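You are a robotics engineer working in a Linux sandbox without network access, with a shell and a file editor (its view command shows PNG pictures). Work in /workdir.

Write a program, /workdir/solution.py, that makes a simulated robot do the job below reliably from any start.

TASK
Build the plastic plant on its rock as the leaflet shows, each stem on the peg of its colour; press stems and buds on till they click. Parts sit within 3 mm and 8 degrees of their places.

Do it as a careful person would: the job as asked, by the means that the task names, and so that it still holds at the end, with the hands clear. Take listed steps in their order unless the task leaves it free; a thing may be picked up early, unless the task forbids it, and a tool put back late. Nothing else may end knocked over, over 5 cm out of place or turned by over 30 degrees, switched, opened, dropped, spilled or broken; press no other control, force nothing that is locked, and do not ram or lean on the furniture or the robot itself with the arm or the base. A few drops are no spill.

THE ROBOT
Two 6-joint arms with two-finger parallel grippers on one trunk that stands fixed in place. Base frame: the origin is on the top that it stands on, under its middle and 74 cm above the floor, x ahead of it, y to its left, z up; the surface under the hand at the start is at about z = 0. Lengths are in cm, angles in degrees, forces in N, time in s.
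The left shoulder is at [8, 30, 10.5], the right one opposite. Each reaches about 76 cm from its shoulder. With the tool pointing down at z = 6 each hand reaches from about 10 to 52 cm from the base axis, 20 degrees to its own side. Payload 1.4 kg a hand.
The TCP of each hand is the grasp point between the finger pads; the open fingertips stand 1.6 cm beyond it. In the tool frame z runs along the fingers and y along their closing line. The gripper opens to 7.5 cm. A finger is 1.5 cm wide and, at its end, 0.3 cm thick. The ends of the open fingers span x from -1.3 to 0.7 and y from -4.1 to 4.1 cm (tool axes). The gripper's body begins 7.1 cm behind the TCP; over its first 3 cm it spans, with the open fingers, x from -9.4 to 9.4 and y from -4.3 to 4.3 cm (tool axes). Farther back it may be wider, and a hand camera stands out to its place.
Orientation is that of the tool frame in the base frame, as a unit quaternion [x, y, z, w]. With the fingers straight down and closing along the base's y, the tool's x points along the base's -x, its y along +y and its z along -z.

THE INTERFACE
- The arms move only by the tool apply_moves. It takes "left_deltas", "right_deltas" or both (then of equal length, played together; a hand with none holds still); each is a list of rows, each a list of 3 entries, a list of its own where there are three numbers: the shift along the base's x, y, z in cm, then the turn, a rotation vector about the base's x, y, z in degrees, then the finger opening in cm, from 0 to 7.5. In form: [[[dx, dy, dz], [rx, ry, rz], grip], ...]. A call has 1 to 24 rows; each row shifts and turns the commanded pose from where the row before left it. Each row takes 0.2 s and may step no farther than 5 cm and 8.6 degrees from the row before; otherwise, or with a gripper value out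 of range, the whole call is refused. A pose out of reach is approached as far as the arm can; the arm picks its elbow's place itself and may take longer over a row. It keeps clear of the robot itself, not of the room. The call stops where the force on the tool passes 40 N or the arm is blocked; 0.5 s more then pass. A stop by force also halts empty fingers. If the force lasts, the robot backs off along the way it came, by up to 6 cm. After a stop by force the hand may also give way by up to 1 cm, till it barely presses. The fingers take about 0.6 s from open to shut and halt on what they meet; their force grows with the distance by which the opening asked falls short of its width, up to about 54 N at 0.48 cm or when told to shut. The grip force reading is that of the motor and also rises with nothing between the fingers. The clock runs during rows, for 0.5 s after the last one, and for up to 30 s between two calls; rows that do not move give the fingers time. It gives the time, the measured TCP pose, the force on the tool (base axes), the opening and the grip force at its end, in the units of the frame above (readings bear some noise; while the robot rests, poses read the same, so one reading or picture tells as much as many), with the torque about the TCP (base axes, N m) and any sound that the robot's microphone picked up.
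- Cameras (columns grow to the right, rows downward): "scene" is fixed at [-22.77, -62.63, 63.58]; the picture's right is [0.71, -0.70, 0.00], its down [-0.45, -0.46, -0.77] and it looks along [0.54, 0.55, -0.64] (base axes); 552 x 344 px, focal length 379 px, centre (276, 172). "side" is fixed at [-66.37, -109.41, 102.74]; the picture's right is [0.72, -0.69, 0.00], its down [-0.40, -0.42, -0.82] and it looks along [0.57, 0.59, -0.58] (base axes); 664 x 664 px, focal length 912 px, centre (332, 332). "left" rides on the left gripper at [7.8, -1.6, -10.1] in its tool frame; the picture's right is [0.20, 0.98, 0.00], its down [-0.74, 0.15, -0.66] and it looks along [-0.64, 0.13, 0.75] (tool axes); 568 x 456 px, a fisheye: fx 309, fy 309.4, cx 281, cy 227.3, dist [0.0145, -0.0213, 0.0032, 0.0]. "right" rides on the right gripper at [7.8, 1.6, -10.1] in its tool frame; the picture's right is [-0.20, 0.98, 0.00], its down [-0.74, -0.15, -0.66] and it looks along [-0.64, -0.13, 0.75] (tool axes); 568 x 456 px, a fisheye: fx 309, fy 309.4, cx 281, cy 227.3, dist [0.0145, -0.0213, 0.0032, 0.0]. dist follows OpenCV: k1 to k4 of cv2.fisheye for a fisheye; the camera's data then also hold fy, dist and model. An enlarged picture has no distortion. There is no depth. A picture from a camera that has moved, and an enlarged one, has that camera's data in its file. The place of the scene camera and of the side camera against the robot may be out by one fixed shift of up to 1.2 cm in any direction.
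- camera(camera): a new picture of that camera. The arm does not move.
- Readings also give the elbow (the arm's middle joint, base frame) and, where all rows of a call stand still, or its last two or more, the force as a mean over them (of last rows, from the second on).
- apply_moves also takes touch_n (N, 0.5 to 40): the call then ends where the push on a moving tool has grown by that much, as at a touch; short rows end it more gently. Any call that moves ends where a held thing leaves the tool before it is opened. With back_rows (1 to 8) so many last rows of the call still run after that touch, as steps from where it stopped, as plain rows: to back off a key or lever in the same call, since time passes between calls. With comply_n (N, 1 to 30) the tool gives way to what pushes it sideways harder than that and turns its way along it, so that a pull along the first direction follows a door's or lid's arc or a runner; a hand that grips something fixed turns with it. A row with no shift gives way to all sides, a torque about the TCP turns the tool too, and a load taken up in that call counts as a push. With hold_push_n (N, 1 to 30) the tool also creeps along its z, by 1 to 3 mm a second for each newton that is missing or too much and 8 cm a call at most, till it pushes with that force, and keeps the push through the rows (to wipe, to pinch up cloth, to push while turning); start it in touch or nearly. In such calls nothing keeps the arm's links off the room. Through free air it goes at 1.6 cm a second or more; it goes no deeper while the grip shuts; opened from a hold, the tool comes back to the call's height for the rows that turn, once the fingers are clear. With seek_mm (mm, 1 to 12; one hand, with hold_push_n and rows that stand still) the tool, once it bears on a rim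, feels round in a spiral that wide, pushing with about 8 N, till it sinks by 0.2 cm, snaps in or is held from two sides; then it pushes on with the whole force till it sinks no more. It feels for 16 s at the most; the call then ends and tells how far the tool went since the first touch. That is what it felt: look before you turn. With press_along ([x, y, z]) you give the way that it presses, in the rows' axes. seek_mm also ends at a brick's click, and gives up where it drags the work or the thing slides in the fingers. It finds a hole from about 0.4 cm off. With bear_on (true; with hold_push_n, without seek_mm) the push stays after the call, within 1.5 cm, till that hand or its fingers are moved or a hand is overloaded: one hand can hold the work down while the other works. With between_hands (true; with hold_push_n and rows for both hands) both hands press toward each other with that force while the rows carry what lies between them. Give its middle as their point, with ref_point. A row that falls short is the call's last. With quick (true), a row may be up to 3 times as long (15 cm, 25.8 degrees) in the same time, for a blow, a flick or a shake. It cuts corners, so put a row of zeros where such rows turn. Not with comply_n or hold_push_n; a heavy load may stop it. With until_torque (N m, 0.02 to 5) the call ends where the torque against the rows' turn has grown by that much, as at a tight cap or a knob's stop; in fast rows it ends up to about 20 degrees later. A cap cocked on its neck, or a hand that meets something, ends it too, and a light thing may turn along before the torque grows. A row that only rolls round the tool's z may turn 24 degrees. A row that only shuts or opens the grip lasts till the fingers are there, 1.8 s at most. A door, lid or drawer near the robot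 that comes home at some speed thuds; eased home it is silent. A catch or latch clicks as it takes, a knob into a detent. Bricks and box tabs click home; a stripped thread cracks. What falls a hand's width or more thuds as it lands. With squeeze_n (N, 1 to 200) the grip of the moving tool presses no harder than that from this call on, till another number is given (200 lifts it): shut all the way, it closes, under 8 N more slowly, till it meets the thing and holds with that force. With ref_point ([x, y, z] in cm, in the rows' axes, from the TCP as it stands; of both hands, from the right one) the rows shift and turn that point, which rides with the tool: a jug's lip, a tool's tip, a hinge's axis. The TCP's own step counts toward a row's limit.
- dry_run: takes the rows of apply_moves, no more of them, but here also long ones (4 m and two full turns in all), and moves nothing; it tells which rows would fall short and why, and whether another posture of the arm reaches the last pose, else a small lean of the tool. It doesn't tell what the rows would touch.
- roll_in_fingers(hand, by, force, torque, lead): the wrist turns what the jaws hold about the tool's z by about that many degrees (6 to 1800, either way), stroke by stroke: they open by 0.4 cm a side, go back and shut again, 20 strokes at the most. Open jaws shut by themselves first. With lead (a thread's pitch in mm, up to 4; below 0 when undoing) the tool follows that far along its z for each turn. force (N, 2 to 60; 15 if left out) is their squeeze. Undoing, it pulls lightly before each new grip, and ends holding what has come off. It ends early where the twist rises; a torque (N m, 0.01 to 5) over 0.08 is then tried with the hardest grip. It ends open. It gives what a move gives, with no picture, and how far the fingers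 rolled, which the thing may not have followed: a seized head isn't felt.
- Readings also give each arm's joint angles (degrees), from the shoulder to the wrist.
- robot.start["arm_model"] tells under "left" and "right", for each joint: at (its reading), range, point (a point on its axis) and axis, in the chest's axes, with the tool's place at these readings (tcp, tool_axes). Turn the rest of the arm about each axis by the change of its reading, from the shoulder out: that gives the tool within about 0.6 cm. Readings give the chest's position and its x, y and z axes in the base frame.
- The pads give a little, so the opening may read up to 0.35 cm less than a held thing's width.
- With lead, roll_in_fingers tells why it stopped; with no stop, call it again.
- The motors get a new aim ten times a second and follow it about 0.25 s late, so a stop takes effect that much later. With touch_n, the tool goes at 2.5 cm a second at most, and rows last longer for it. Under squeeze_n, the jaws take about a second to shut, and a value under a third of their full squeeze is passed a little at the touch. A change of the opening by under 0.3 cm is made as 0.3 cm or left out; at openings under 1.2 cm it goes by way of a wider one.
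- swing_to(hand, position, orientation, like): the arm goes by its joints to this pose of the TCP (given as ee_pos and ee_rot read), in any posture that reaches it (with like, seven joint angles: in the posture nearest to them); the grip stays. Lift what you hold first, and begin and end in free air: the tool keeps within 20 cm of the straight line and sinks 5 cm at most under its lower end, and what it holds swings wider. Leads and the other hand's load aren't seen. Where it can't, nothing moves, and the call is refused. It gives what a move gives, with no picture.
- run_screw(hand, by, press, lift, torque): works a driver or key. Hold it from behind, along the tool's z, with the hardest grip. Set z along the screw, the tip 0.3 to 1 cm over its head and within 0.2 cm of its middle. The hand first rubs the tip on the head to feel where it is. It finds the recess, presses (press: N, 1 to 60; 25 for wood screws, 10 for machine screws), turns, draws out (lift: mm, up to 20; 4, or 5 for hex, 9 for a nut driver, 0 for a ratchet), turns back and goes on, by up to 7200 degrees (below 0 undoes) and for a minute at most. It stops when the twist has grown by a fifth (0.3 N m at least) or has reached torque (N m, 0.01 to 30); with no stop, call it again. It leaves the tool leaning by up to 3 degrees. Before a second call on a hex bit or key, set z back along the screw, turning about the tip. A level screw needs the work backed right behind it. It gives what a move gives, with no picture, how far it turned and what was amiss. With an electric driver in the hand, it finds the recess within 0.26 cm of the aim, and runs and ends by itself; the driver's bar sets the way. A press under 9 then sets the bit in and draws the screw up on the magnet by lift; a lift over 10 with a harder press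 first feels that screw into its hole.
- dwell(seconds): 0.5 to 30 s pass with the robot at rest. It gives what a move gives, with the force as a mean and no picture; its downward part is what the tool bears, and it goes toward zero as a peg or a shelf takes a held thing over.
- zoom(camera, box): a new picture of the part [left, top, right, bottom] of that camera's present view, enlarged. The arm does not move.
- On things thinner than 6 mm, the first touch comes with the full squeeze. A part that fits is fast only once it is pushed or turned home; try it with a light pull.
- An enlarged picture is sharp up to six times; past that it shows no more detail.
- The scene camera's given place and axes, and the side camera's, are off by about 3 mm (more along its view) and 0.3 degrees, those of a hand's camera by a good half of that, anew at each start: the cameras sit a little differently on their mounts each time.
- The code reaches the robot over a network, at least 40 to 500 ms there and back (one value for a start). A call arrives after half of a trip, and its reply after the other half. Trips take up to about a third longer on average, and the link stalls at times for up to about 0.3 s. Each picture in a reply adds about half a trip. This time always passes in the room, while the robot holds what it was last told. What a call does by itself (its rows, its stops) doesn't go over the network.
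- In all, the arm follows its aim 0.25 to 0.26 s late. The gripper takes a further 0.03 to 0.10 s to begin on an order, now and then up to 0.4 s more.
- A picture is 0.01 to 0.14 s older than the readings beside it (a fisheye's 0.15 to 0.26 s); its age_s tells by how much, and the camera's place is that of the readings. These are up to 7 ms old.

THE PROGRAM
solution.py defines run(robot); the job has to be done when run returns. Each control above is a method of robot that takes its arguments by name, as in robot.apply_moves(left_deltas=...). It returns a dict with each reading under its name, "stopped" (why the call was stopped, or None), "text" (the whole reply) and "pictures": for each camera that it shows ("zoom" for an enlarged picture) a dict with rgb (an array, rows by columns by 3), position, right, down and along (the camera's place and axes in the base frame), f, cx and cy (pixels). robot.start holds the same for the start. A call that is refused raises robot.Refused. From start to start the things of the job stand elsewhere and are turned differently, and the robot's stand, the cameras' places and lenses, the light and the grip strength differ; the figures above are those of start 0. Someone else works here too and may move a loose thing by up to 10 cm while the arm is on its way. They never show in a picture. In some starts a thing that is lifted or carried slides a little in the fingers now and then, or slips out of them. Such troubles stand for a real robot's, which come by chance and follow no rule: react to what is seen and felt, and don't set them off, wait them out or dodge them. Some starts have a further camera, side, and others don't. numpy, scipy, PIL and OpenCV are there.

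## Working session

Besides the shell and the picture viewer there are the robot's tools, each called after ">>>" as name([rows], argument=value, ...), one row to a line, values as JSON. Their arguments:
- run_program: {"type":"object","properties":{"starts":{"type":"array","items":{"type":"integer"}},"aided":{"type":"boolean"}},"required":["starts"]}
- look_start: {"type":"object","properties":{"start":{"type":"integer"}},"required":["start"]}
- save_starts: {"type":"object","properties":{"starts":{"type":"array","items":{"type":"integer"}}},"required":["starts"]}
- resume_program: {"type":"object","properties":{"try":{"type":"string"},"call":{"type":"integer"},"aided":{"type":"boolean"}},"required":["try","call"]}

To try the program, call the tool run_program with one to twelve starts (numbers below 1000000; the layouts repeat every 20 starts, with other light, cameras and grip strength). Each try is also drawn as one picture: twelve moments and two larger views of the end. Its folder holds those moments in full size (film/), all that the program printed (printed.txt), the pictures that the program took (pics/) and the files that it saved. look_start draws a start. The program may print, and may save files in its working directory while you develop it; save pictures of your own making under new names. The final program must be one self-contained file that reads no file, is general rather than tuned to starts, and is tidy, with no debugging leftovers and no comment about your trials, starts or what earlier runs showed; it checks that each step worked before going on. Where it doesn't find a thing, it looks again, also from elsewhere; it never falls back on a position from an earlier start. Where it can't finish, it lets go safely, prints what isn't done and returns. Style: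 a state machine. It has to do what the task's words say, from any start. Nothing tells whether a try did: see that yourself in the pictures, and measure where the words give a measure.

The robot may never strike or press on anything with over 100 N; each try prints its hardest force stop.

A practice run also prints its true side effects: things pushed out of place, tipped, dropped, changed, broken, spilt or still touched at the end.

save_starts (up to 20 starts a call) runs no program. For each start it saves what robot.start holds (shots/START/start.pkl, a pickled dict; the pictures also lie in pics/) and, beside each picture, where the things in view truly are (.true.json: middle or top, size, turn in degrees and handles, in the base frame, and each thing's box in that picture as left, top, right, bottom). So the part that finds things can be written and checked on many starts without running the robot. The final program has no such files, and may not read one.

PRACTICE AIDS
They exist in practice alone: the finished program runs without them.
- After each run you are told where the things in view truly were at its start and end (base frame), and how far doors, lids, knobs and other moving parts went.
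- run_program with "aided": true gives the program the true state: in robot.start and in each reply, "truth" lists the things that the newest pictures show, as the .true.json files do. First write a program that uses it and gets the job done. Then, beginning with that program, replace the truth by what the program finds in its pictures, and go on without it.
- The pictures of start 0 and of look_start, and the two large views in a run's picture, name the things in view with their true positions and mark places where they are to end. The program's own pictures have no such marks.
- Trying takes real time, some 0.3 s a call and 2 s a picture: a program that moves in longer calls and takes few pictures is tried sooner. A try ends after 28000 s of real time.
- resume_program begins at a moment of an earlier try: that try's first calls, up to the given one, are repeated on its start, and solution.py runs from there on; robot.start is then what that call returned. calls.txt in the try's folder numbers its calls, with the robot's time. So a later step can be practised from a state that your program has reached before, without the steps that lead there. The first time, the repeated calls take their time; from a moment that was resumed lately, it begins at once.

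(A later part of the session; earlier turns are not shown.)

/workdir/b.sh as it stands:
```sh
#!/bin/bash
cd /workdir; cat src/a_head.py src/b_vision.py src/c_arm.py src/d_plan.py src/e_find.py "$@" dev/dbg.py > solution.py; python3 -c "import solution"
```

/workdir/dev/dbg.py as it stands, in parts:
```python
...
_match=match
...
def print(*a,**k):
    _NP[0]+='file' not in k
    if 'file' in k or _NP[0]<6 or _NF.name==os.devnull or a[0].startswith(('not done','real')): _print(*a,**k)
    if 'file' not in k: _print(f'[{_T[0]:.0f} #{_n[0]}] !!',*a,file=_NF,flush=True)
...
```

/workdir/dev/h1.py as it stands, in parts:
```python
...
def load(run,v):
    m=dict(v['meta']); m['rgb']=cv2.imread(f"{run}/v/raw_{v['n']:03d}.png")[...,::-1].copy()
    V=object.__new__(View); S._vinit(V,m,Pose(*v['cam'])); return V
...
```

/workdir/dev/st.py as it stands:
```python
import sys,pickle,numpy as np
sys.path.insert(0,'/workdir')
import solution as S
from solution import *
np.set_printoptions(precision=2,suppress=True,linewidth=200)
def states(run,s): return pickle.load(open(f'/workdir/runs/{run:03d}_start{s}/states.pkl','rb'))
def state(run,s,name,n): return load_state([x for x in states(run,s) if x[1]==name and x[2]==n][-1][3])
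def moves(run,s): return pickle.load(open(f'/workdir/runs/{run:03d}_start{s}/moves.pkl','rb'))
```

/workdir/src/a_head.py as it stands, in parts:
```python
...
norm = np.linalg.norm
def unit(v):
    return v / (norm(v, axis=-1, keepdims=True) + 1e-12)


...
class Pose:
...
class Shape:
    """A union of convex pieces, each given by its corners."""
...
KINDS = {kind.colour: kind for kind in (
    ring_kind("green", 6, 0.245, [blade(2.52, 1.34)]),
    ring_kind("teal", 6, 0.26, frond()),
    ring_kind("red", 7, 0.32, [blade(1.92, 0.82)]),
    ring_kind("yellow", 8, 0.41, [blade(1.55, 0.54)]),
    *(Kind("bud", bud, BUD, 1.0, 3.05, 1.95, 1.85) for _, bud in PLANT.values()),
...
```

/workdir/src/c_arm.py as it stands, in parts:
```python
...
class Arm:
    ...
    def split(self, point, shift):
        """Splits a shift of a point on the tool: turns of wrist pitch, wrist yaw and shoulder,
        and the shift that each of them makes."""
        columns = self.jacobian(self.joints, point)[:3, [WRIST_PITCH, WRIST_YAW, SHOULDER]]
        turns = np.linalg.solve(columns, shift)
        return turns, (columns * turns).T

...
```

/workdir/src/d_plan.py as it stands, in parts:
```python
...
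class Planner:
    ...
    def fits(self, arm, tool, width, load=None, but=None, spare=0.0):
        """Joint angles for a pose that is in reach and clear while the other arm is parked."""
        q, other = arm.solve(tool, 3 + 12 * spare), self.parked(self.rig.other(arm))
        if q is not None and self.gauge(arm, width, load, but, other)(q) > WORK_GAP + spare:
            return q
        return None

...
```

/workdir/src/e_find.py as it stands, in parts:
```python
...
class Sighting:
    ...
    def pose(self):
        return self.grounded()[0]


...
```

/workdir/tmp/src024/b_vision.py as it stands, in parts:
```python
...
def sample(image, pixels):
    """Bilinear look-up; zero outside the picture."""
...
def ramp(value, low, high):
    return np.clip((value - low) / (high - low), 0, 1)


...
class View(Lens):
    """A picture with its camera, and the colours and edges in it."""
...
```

```bash
cd /workdir; sed -n 18,60p runs/025_start8/log.txt | cut -c1-220; grep -l "leaves the tool\|left the tool\|left the" runs/*/log.txt; grep -h ">>" runs/*/log.txt | grep -v "heard: snap'\]" | cut -d'>' -f3 | cut -c1-100 | sed 's/[0-9.]\+/N/g' | sort | uniq -c | sort -rn | head -20
```

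```text
[120 #48]    >> None ['heard: snap']
[120 #48] press 11 [-0.08  0.01 -0.64] [ 0.2   0.23 15.85] 0.28
[122 #48] RELEASE
[137 #49] check 1.00 [ 0.02  0.17 -0.21] spin -0
[137 #49] CONFIRM
[137 #49] CHOOSE
[137 #49] call 90
[137 #49] APPROACH black black right [ 46.47 -29.9    0.41] pitch 22 
[142 #50] GRASP
[153 #51] load 0.94 [-0.06 -0.17 -0.28] turn 1 0.28
[153 #51] CARRY
[158 #52] load 1.00 [ 0.16 -0.02 -0.12] turn 1 0.28
[175 #53] ALIGN
[175 #55] align 0 [ 0.47  0.44 -1.85] [ 2.9 -2.7  0. ] miss 0.94 gap 1.85
[179 #55]    >> stopped in row 5 (right hand): the held thing left the tool; the commanded pose is now the measured one ['stopped in row 5 (right hand): the held thing left the tool; the commanded pose is now the measure
[179 #55] !! align: the arm was stopped: stopped in row 5 (right hand): the held thing left the tool; the commanded pose is now the measured one
[179 #55] RECOVER
[183 #55] SURVEY
[352 #101] check 0.13 [ 0.27 -0.68  0.12] spin -0
[362 #102] check 0.11 [ 0.12  0.6  -0.18] spin 0
[362 #102] CHOOSE
[362 #102] call 202
[362 #102] !! choose: no black stem is in sight
[362 #102] RECOVER
[362 #102] SURVEY
[517 #147] check 0.13 [ 0.32 -0.53 -0.03] spin 0
[527 #148] check 0.12 [ 0.42 -0.35 -1.49] spin 0
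[527 #148] CHOOSE
[527 #148] call 288
[527 #148] !! choose: no black stem is in sight
[527 #148] RECOVER
[527 #148] SURVEY
[682 #195] check 0.13 [ 0.41 -0.6  -0.01] spin -0
[692 #196] check 0.12 [ 0.43 -0.35 -1.55] spin -0
[692 #196] CHOOSE
[692 #196] call 376
[692 #196] !! choose: no black stem is in sight
[692 #196] RECOVER
[692 #196] SURVEY
[848 #243] check 0.14 [ 0.39  0.56 -1.44] spin 0
[858 #244] check 0.11 [ 0.09  0.58 -0.2 ] spin 0
[858 #244] CHOOSE
[858 #244] call 464
runs/024_start0/log.txt
runs/025_start5/log.txt
runs/025_start8/log.txt
     32  None ['right hand out of reach, approached as far as the arm can: row N (row N: joint N at its end 
      7  None ['stops so far: N, the hardest at N N']
      3  None ['right hand out of reach, approached as far as the arm can: row N (row N: joint N, N at its e
      3  None ['heard: thud']
      3  None ["right hand out of reach, approached as far as the arm can: row N (row N: the arm can't take 
      2  stopped in row N (right hand): the held thing left the tool; the commanded pose is now the measured
      2  None ['right hand out of reach, approached as far as the arm can: row N (row N: the arm would meet 
      2  None ['right hand out of reach, approached as far as the arm can: row N (row N: the arm would mee
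      1  stopped in row N (right hand): the held thing left the tool; the commanded pose is now the measure
      1  stopped in row N (right hand): the force on the tool passed its limit at N N (the readings are fro
      1  None ['right hand out of reach, approached as far as the arm can: row N (row N: joint N, N at its
      1  None ['right hand out of reach, approached as far as the arm can: row N (row N: joint N at its en
```

```bash
cd /workdir; grep -B8 -A3 -m1 "left the tool" runs/024_start0/log.txt | cut -c1-180; echo; grep -B8 -A3 -m1 "left the tool" runs/025_start5/log.txt | cut -c1-180; grep -l thud runs/*/log.txt; grep -c "^\[.* GRASP" runs/*/log.txt | awk -F: '{s+=$2} END {print s}'; cat dev/m3.py; cd dev; python3 m3.py 4 380 25:8:56r,57r,58r,59r,60r,61r,62r,63r
```

```text
[1591 #298] align 2 [ 0.09  0.09 -1.35] [-0.2  1.2] miss 0.08 gap 1.31
[1598 #300] align 3 [ 0.11  0.06 -1.31] [0.1 0.8] miss 0.10 gap 1.30
[1601 #302] align 4 [ 0.06  0.13 -1.32] [-0.5  0.5] miss 0.06 gap 1.27
[1601 #302] INSERT
[1604 #303] insert 0.6 0.11 [-0.2  0.  -0.6]
[1606 #304] insert 1.1 0.56 [-1.3 -0.7 -0.5]
[1606 #304] PRESS
[1608 #304] press 5 [-0.12  0.05 -0.27] [0.03 0.25 3.61] 1.69
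[1610 #304]    >> stopped in row 4 (right hand): the held thing left the tool; the commanded pose is now the measured one ['heard: snap', 'stopped in row 4 (right hand): the held t
[1610 #304] !! press: the arm was stopped: stopped in row 4 (right hand): the held thing left the tool; the commanded pose is now the measured one
[1610 #304] RECOVER
[1614 #304] SURVEY

[1951 #373] align 8 [ 0.27  0.22 -1.83] [-4.9  4.   0.5] miss 0.12 gap 1.83
[1959 #375] align 9 [ 0.25  0.2  -1.92] [-2.9  2.1  0.2] miss 0.07 gap 1.92
[1966 #377] align 10 [ 0.22  0.16 -1.68] [-5.1  4.   0.6] miss 0.07 gap 1.68
[1974 #379] align 11 [ 0.21  0.17 -1.87] [-3.2  2.2  0.2] miss 0.05 gap 1.87
[1983 #379] !! align: the part does not come to rest over the tip
[1983 #379] RECOVER
[1991 #379] CARRY
[1997 #380] load 0.97 [ 0.05 -0.01 -0.03] turn 0 1.12
[2008 #381]    >> stopped in row 24 (right hand): the held thing left the tool; the commanded pose is now the measured one ['stopped in row 24 (right hand): the held thing left the
[2008 #381] !! carry: the arm was stopped: stopped in row 24 (right hand): the held thing left the tool; the commanded pose is now the measured one
[2008 #381] RECOVER
[2012 #381] SURVEY
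runs/024_start15/log.txt
runs/024_start2/log.txt
runs/024_start6/log.txt
249
import sys,glob,cv2,numpy as np,os
# usage: m3.py cols size RUN:start:n,n,n-n ...   (r suffix on n = raw)
cols,S=int(sys.argv[1]),int(sys.argv[2]); ims=[]
for a in sys.argv[3:]:
    r,s,ns=a.split(':'); run=glob.glob(f'/workdir/runs/{int(r):03d}_start{s}')[0]
    for t in ns.split(','):
        raw=t.endswith('r'); b=t.rstrip('r').split('-')
        for n in range(int(b[0]),int(b[-1])+1):
            fs=[f for f in ([] if raw else [f'{run}/v/fit_{n:03d}.jpg'])+[f'{run}/v/raw_{n:03d}.png'] if os.path.exists(f)]
            if not fs: continue
            im=cv2.imread(fs[0]); k=S/max(im.shape[:2]); im=cv2.resize(im,None,fx=k,fy=k,interpolation=cv2.INTER_AREA)
            o=np.zeros((S,S,3),np.uint8); o[:im.shape[0],:im.shape[1]]=im[:S,:S]
            cv2.putText(o,f's{s} #{n}',(3,S-6),0,.5,(0,255,255),1); ims.append(o)
while len(ims)%cols: ims.append(ims[0]*0)
cv2.imwrite('/workdir/tmp/m.png',np.vstack([np.hstack(ims[i:i+cols]) for i in range(0,len(ims),cols)]))
```

View /workdir/tmp/m.png

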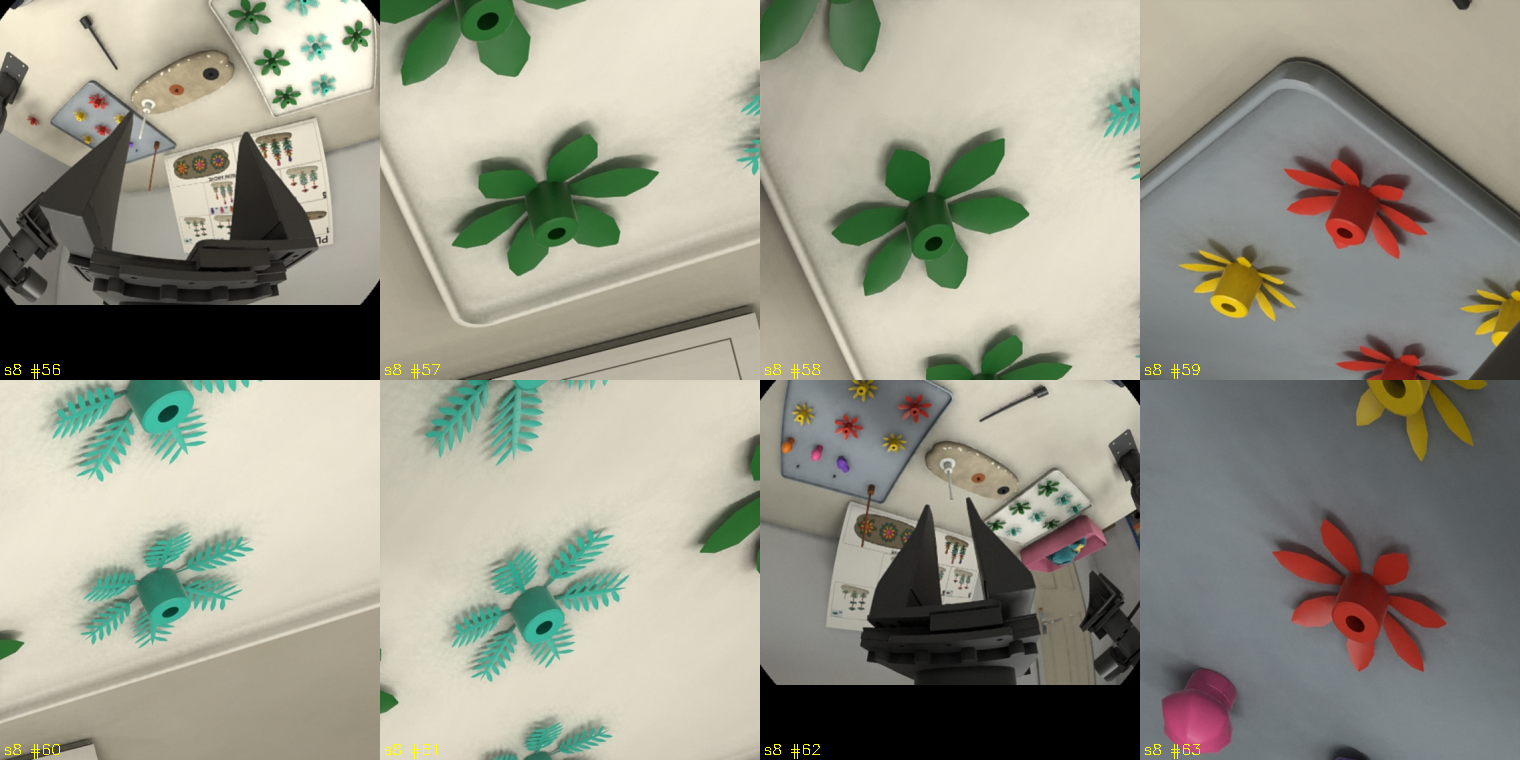

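```bash
cd /workdir/dev; cat > t2.py <<'E'
import pickle,glob,sys,numpy as np
for col in ('black','white','brown'):
    out=[]
    for d in sorted(glob.glob('/workdir/runs/02[45]_*')):
        for f in pickle.load(open(d+'/fits.pkl','rb')):
            if f['colour']==col and len(f['pieces'])==2 and .25<f['q']<.66 and f['pieces'][0].shape[0]==48: out.append((d[-11:].split('/')[-1],f['n'],round(f['q'],2)))
    print(col,len(out),' '.join(f'{a[1:3]}:{a.split("start")[1]}:{b}={c}' for a,b,c in out[:70]))
E
python3 t2.py
```

```text
black 52 25:1:72=0.43 25:1:89=0.33 25:1:90=0.33 25:1:107=0.49 25:1:124=0.33 25:1:140=0.38 25:1:156=0.33 25:1:157=0.33 25:1:158=0.32 25:1:174=0.32 25:1:191=0.33 25:1:207=0.32 25:1:224=0.32 25:1:225=0.32 25:1:242=0.38 25:1:259=0.33 25:1:260=0.31 25:1:261=0.33 25:1:277=0.25 25:10:97=0.64 25:4:59=0.61 25:4:62=0.36 25:4:71=0.58 25:4:73=0.63 25:4:74=0.53 25:4:75=0.66 25:4:76=0.57 25:4:77=0.66 25:4:78=0.57 25:4:79=0.6 25:4:80=0.6 25:4:81=0.54 25:4:82=0.65 25:4:83=0.29 25:4:87=0.63 25:4:99=0.49 25:4:101=0.51 25:4:104=0.56 25:4:106=0.65 25:4:107=0.59 25:8:50=0.65 25:8:76=0.35 25:8:122=0.34 25:8:169=0.37 25:8:179=0.4 25:8:216=0.35 25:8:227=0.41 25:8:265=0.36 25:8:275=0.42 25:8:287=0.32 25:8:312=0.35 25:8:333=0.32
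white 15 24:0:9=0.52 24:0:10=0.4 24:2:9=0.58 24:2:10=0.58 25:1:9=0.45 25:1:10=0.59 25:10:39=0.61 25:12:8=0.62 25:3:16=0.58 25:4:9=0.6 25:4:50=0.62 25:5:11=0.57 25:5:12=0.61 25:9:18=0.37 25:9:24=0.61
brown 2 24:2:80=0.58 25:9:74=0.62
```

```bash
cd /workdir/dev; python3 m3.py 5 310 25:1:72,89,107,140 25:4:59,62,71,74,83,99 25:10:97,39 25:8:50,76,179 25:1:9 25:4:9,50 25:9:18,74
```

```text
(no output)
```

View /workdir/tmp/m.png

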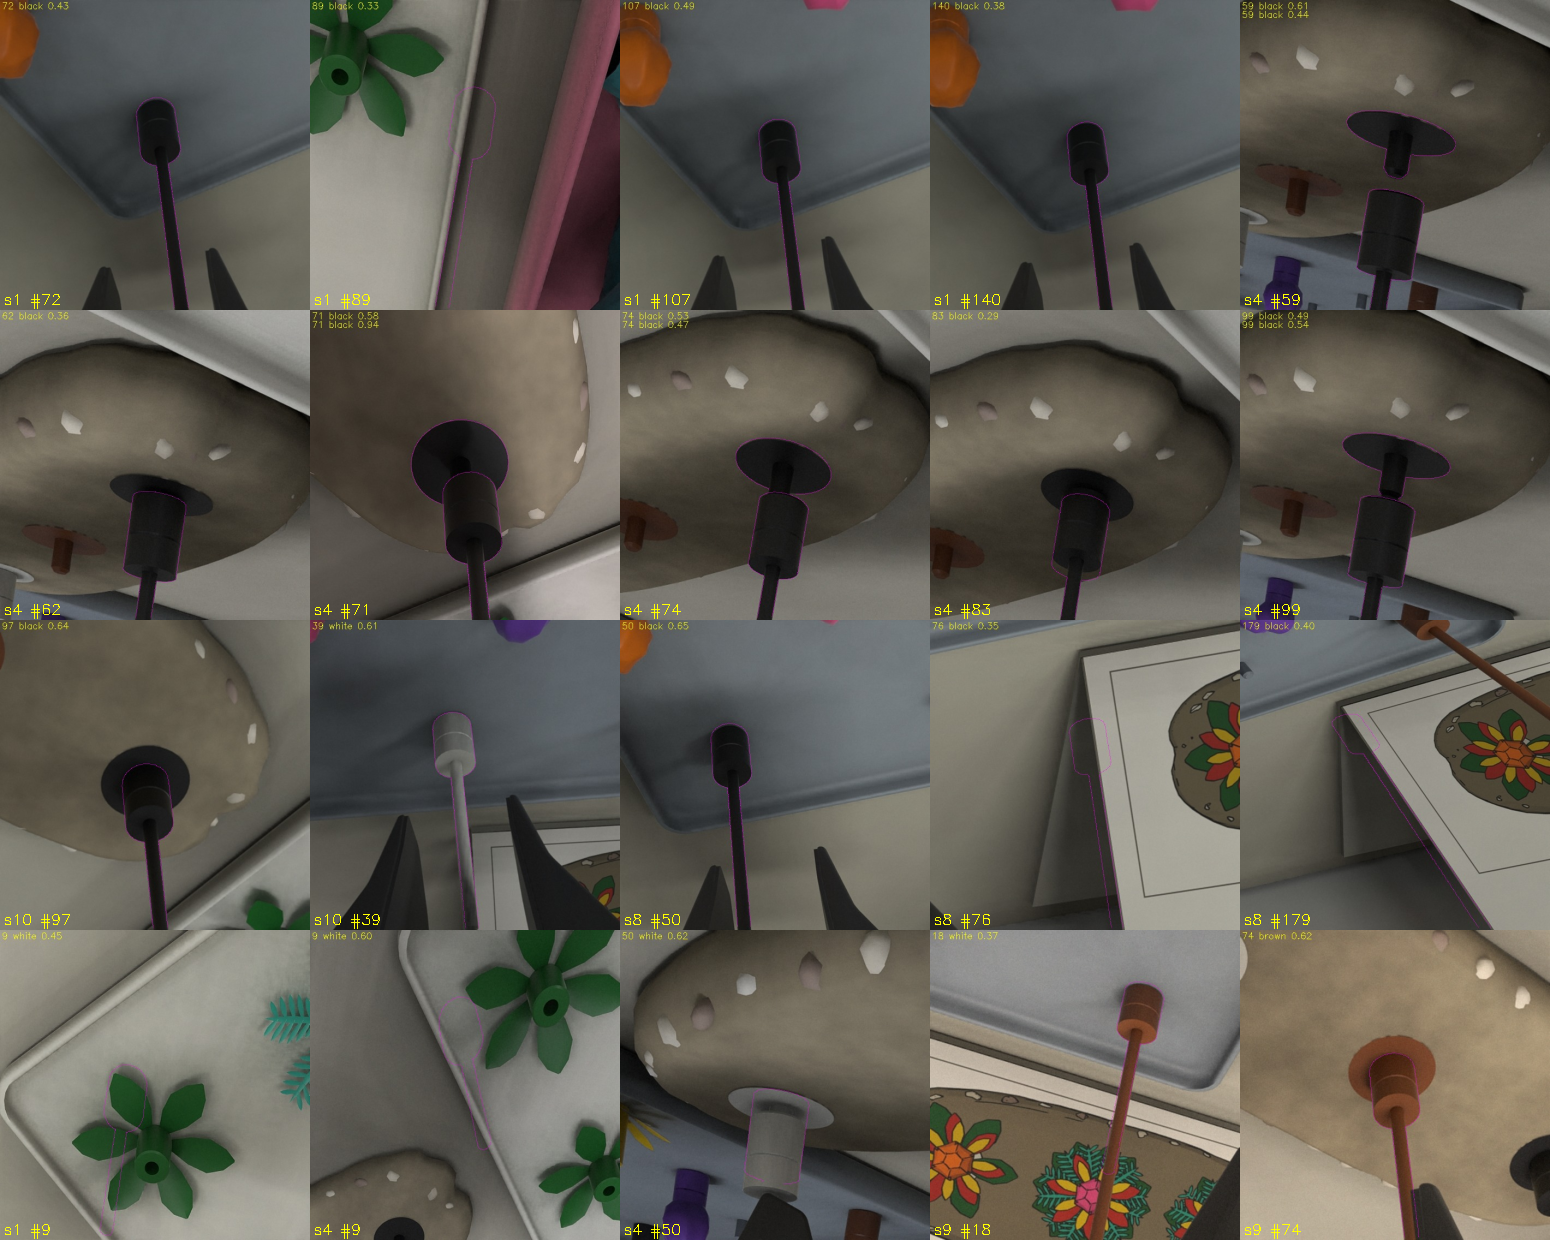

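```bash
cd /workdir/dev; ../b.sh src/f_job.py; cat > fv.py <<'E'
from st import *
import glob,cv2
S.View.__init__=S._vinit
def view(d,f):
    pic=dict(f['meta']); pic['rgb']=cv2.imread(f"{d}/v/raw_{f['n']:03d}.png")[...,::-1].copy()
    return View(pic,Pose(*f['cam']))
def refit(v,f):
    shape=Shape(*f['pieces']) if f['pieces'] is not None else KINDS[f['colour']].shape
    return S._match(v,shape,f['colour'],[Pose(*g) for g in f['guesses']],f['reach'],f['spread'],Shape(*f['hidden']) if f['hidden'] else None)
def fits(pat):
    for d in sorted(glob.glob('/workdir/runs/'+pat)):
        for f in pickle.load(open(d+'/fits.pkl','rb')): yield d,f
E
cat > t3.py <<'E'
from fv import *
old=View.border
def new(self,colour,pixels,normals):
    step = sample(self.log, pixels + 1.2 * normals) - sample(self.log, pixels - 1.2 * normals)
    size=norm(step,axis=-1)
    edge = size ** 2 / (size ** 2 + self.grain ** 2) * (0.6 + 0.4 * ramp(size, 0, 0.6))
    tint = self.tint(colour)
    inside, outside = sample(tint, pixels - 2 * normals), sample(tint, pixels + 2 * normals)
    if colour=='black':
        return edge*(0.05+0.95*inside)*(0.25+0.75*ramp(step.mean(-1),0,0.06))
    return old(self,colour,pixels,normals)
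rows=[]
for d,f in fits('025_*'):
    if f['colour']=='black' and (f['q']<.7 or f['n']%6==0):
        v=view(d,f); View.border=old; a=refit(v,f); View.border=new; b=refit(v,f)
        rows.append((d.split('start')[1],f['n'],len(f['pieces']),len(f['pieces'][0]),a.quality,b.quality,norm(np.cross(a.pose.p-b.pose.p,unit(a.pose.p-v.pose.p)))))
for k in sorted({r[2:4] for r in rows}):
    print(k,' '.join('%s:%d %.2f>%.2f(%.2f);'%(r[0],r[1],*r[4:]) for r in sorted(rows,key=lambda r:r[4]) if r[2:4]==k))
E
python3 t3.py
```

```text
(1, 48) 3:258 0.58>0.57(0.00); 3:261 0.68>0.66(0.00); 5:420 0.73>0.64(0.14); 9:246 0.74>0.71(0.01); 9:138 0.83>0.83(0.00); 10:168 0.97>0.97(0.00); 10:210 0.98>0.94(0.02); 9:216 0.98>0.99(0.01); 5:144 0.99>0.98(0.00); 5:102 0.99>0.96(0.10); 3:84 0.99>1.00(0.00); 5:426 0.99>0.98(0.01); 3:222 0.99>0.94(0.01); 5:330 1.00>0.97(0.01); 9:90 1.00>1.00(0.00); 5:360 1.00>1.00(0.00); 5:378 1.00>1.00(0.00); 12:138 1.00>1.00(0.01); 5:348 1.00>1.00(0.00); 10:246 1.00>1.00(0.01); 10:156 1.00>1.00(0.01); 10:288 1.00>1.00(0.01); 3:126 1.00>1.00(0.00); 5:192 1.00>1.00(0.00); 5:336 1.00>1.00(0.00); 5:342 1.00>1.00(0.00); 5:366 1.00>1.00(0.00); 5:372 1.00>1.00(0.00);
(1, 80) 10:71 0.06>0.46(0.18); 4:32 0.18>0.22(0.35); 8:30 0.18>0.19(0.03); 10:29 0.19>0.24(0.07); 5:2 0.19>0.49(0.12); 10:64 0.19>0.24(0.11); 10:70 0.20>0.25(0.05); 9:32 0.21>0.21(0.05); 1:37 0.21>0.38(0.13); 3:32 0.23>0.23(0.10); 9:40 0.25>0.24(0.10); 4:37 0.27>0.26(0.14); 5:39 0.35>0.45(0.09); 10:36 0.35>0.43(0.08); 5:3 0.35>0.45(0.00); 1:57 0.36>0.53(0.19); 1:58 0.38>0.51(1.16); 1:48 0.39>0.42(0.03); 1:53 0.47>0.61(0.16); 1:38 0.51>0.62(0.08); 12:11 0.51>0.62(0.09); 1:12 1.00>1.00(0.00); 1:42 1.00>1.00(0.00); 12:24 1.00>1.00(0.00); 4:24 1.00>1.00(0.00); 5:24 1.00>1.00(0.00); 5:42 1.00>1.00(0.00);
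(2, 48) 8:337 0.02>0.31(0.27); 8:290 0.02>0.32(0.22); 8:242 0.04>0.31(0.29); 8:194 0.05>0.27(0.08); 8:97 0.05>0.06(0.08); 8:100 0.05>0.31(0.25); 8:334 0.05>0.06(0.04); 8:191 0.05>0.08(0.25); 1:25 0.05>0.44(0.38); 8:239 0.05>0.06(0.32); 8:143 0.05>0.07(0.21); 5:26 0.06>0.43(0.09); 8:146 0.10>0.28(0.00); 1:18 0.11>0.56(0.09); 8:244 0.11>0.15(0.16); 8:148 0.11>0.16(0.17); 8:339 0.11>0.15(0.14); 8:102 0.11>0.16(0.14); 8:292 0.11>0.16(0.14); 8:196 0.12>0.16(0.46); 8:195 0.13>0.19(0.11); 8:101 0.13>0.20(0.07); 8:147 0.13>0.20(0.06); 8:338 0.13>0.19(0.05); 8:243 0.14>0.19(0.58); 8:291 0.14>0.20(0.55); 4:8 0.20>0.17(1.09); 8:336 0.23>0.25(0.02); 8:241 0.23>0.26(0.07); 8:193 0.23>0.25(0.03); 8:289 0.23>0.26(0.03); 8:145 0.23>0.27(0.03); 8:99 0.24>0.27(0.04); 1:277 0.25>1.00(0.01); 4:83 0.29>0.96(0.20); 1:260 0.31>0.31(0.30); 1:224 0.32>0.32(0.36); 8:333 0.32>0.33(0.01); 1:207 0.32>1.00(0.01); 1:225 0.32>0.40(0.50); 1:158 0.32>0.33(0.01); 8:287 0.32>0.35(0.00); 1:174 0.32>1.00(0.01); 1:124 0.33>0.35(0.17); 1:191 0.33>0.42(0.30); 1:261 0.33>0.47(0.46); 1:89 0.33>0.36(0.46); 1:90 0.33>0.52(0.64); 1:259 0.33>0.42(0.64); 1:156 0.33>0.57(0.32); 1:157 0.33>0.45(0.48); 8:122 0.34>0.45(0.04); 8:216 0.35>0.45(0.03); 8:312 0.35>0.46(0.08); 8:76 0.35>0.46(0.10); 8:265 0.36>0.46(0.11); 4:62 0.36>0.95(0.01); 8:169 0.37>0.45(0.16); 1:140 0.38>1.00(0.02); 1:242 0.38>1.00(0.02); 8:179 0.40>0.48(0.25); 8:227 0.41>0.47(0.12); 8:275 0.42>0.47(0.09); 1:72 0.43>1.00(0.04); 1:107 0.49>1.00(0.03); 4:99 0.49>1.00(0.01); 4:101 0.51>1.00(0.06); 4:74 0.53>1.00(0.01); 4:81 0.54>0.94(0.00); 4:104 0.56>0.97(0.02); 4:76 0.57>1.00(0.01); 4:78 0.57>0.99(0.02); 4:71 0.58>0.93(0.01); 4:107 0.59>0.99(0.02); 4:79 0.60>0.95(0.00); 4:80 0.60>1.00(0.02); 4:59 0.61>1.00(0.02); 4:87 0.63>1.00(0.02); 4:73 0.63>0.93(0.01);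 10:97 0.64>0.99(0.03); 4:82 0.65>1.00(0.02); 4:106 0.65>0.91(0.01); 8:50 0.65>1.00(0.03); 4:75 0.66>0.93(0.01); 4:77 0.66>0.93(0.00); 4:90 0.68>0.89(0.04); 10:90 0.68>0.87(0.03); 4:97 0.69>1.00(0.02); 12:60 0.71>0.97(0.02); 4:96 0.74>0.93(0.00); 4:72 0.75>1.00(0.02); 5:72 0.76>0.93(0.01); 10:96 0.77>1.00(0.01); 5:66 0.77>0.93(0.01); 4:60 0.77>0.93(0.01); 4:102 0.79>0.94(0.02); 9:54 0.79>0.94(0.01); 4:54 0.80>0.94(0.02); 4:84 0.81>0.95(0.02); 8:54 0.81>0.97(0.01); 4:66 0.88>0.99(0.05); 5:60 0.93>1.00(0.01); 1:96 0.94>1.00(0.03); 12:54 0.97>1.00(0.01); 3:54 0.98>1.00(0.01); 9:60 1.00>1.00(0.01);
(2, 80) 4:107 0.30>0.85(0.02); 4:87 0.30>1.00(0.01); 4:68 0.35>0.96(0.01); 4:101 0.39>1.00(0.01); 4:93 0.40>0.96(0.00); 4:74 0.40>0.90(0.01); 4:105 0.41>1.00(0.01); 4:80 0.43>1.00(0.01); 4:78 0.44>0.97(0.00); 4:59 0.44>1.00(0.01); 4:97 0.48>1.00(0.01); 4:99 0.50>1.00(0.01); 4:76 0.52>0.87(0.01); 4:91 0.57>0.96(0.00); 4:82 0.60>1.00(0.01); 4:72 0.64>1.00(0.00); 4:57 0.66>1.00(0.00); 4:66 0.70>0.99(0.01); 4:90 0.73>0.86(0.01); 10:90 0.75>0.86(0.00); 4:96 0.80>0.87(0.00); 4:60 0.83>0.86(0.00); 5:72 0.83>0.85(0.01); 5:66 0.84>0.85(0.01); 8:54 0.84>0.86(0.00); 12:54 1.00>1.00(0.01); 3:54 1.00>1.00(0.01); 9:60 1.00>1.00(0.00);
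```

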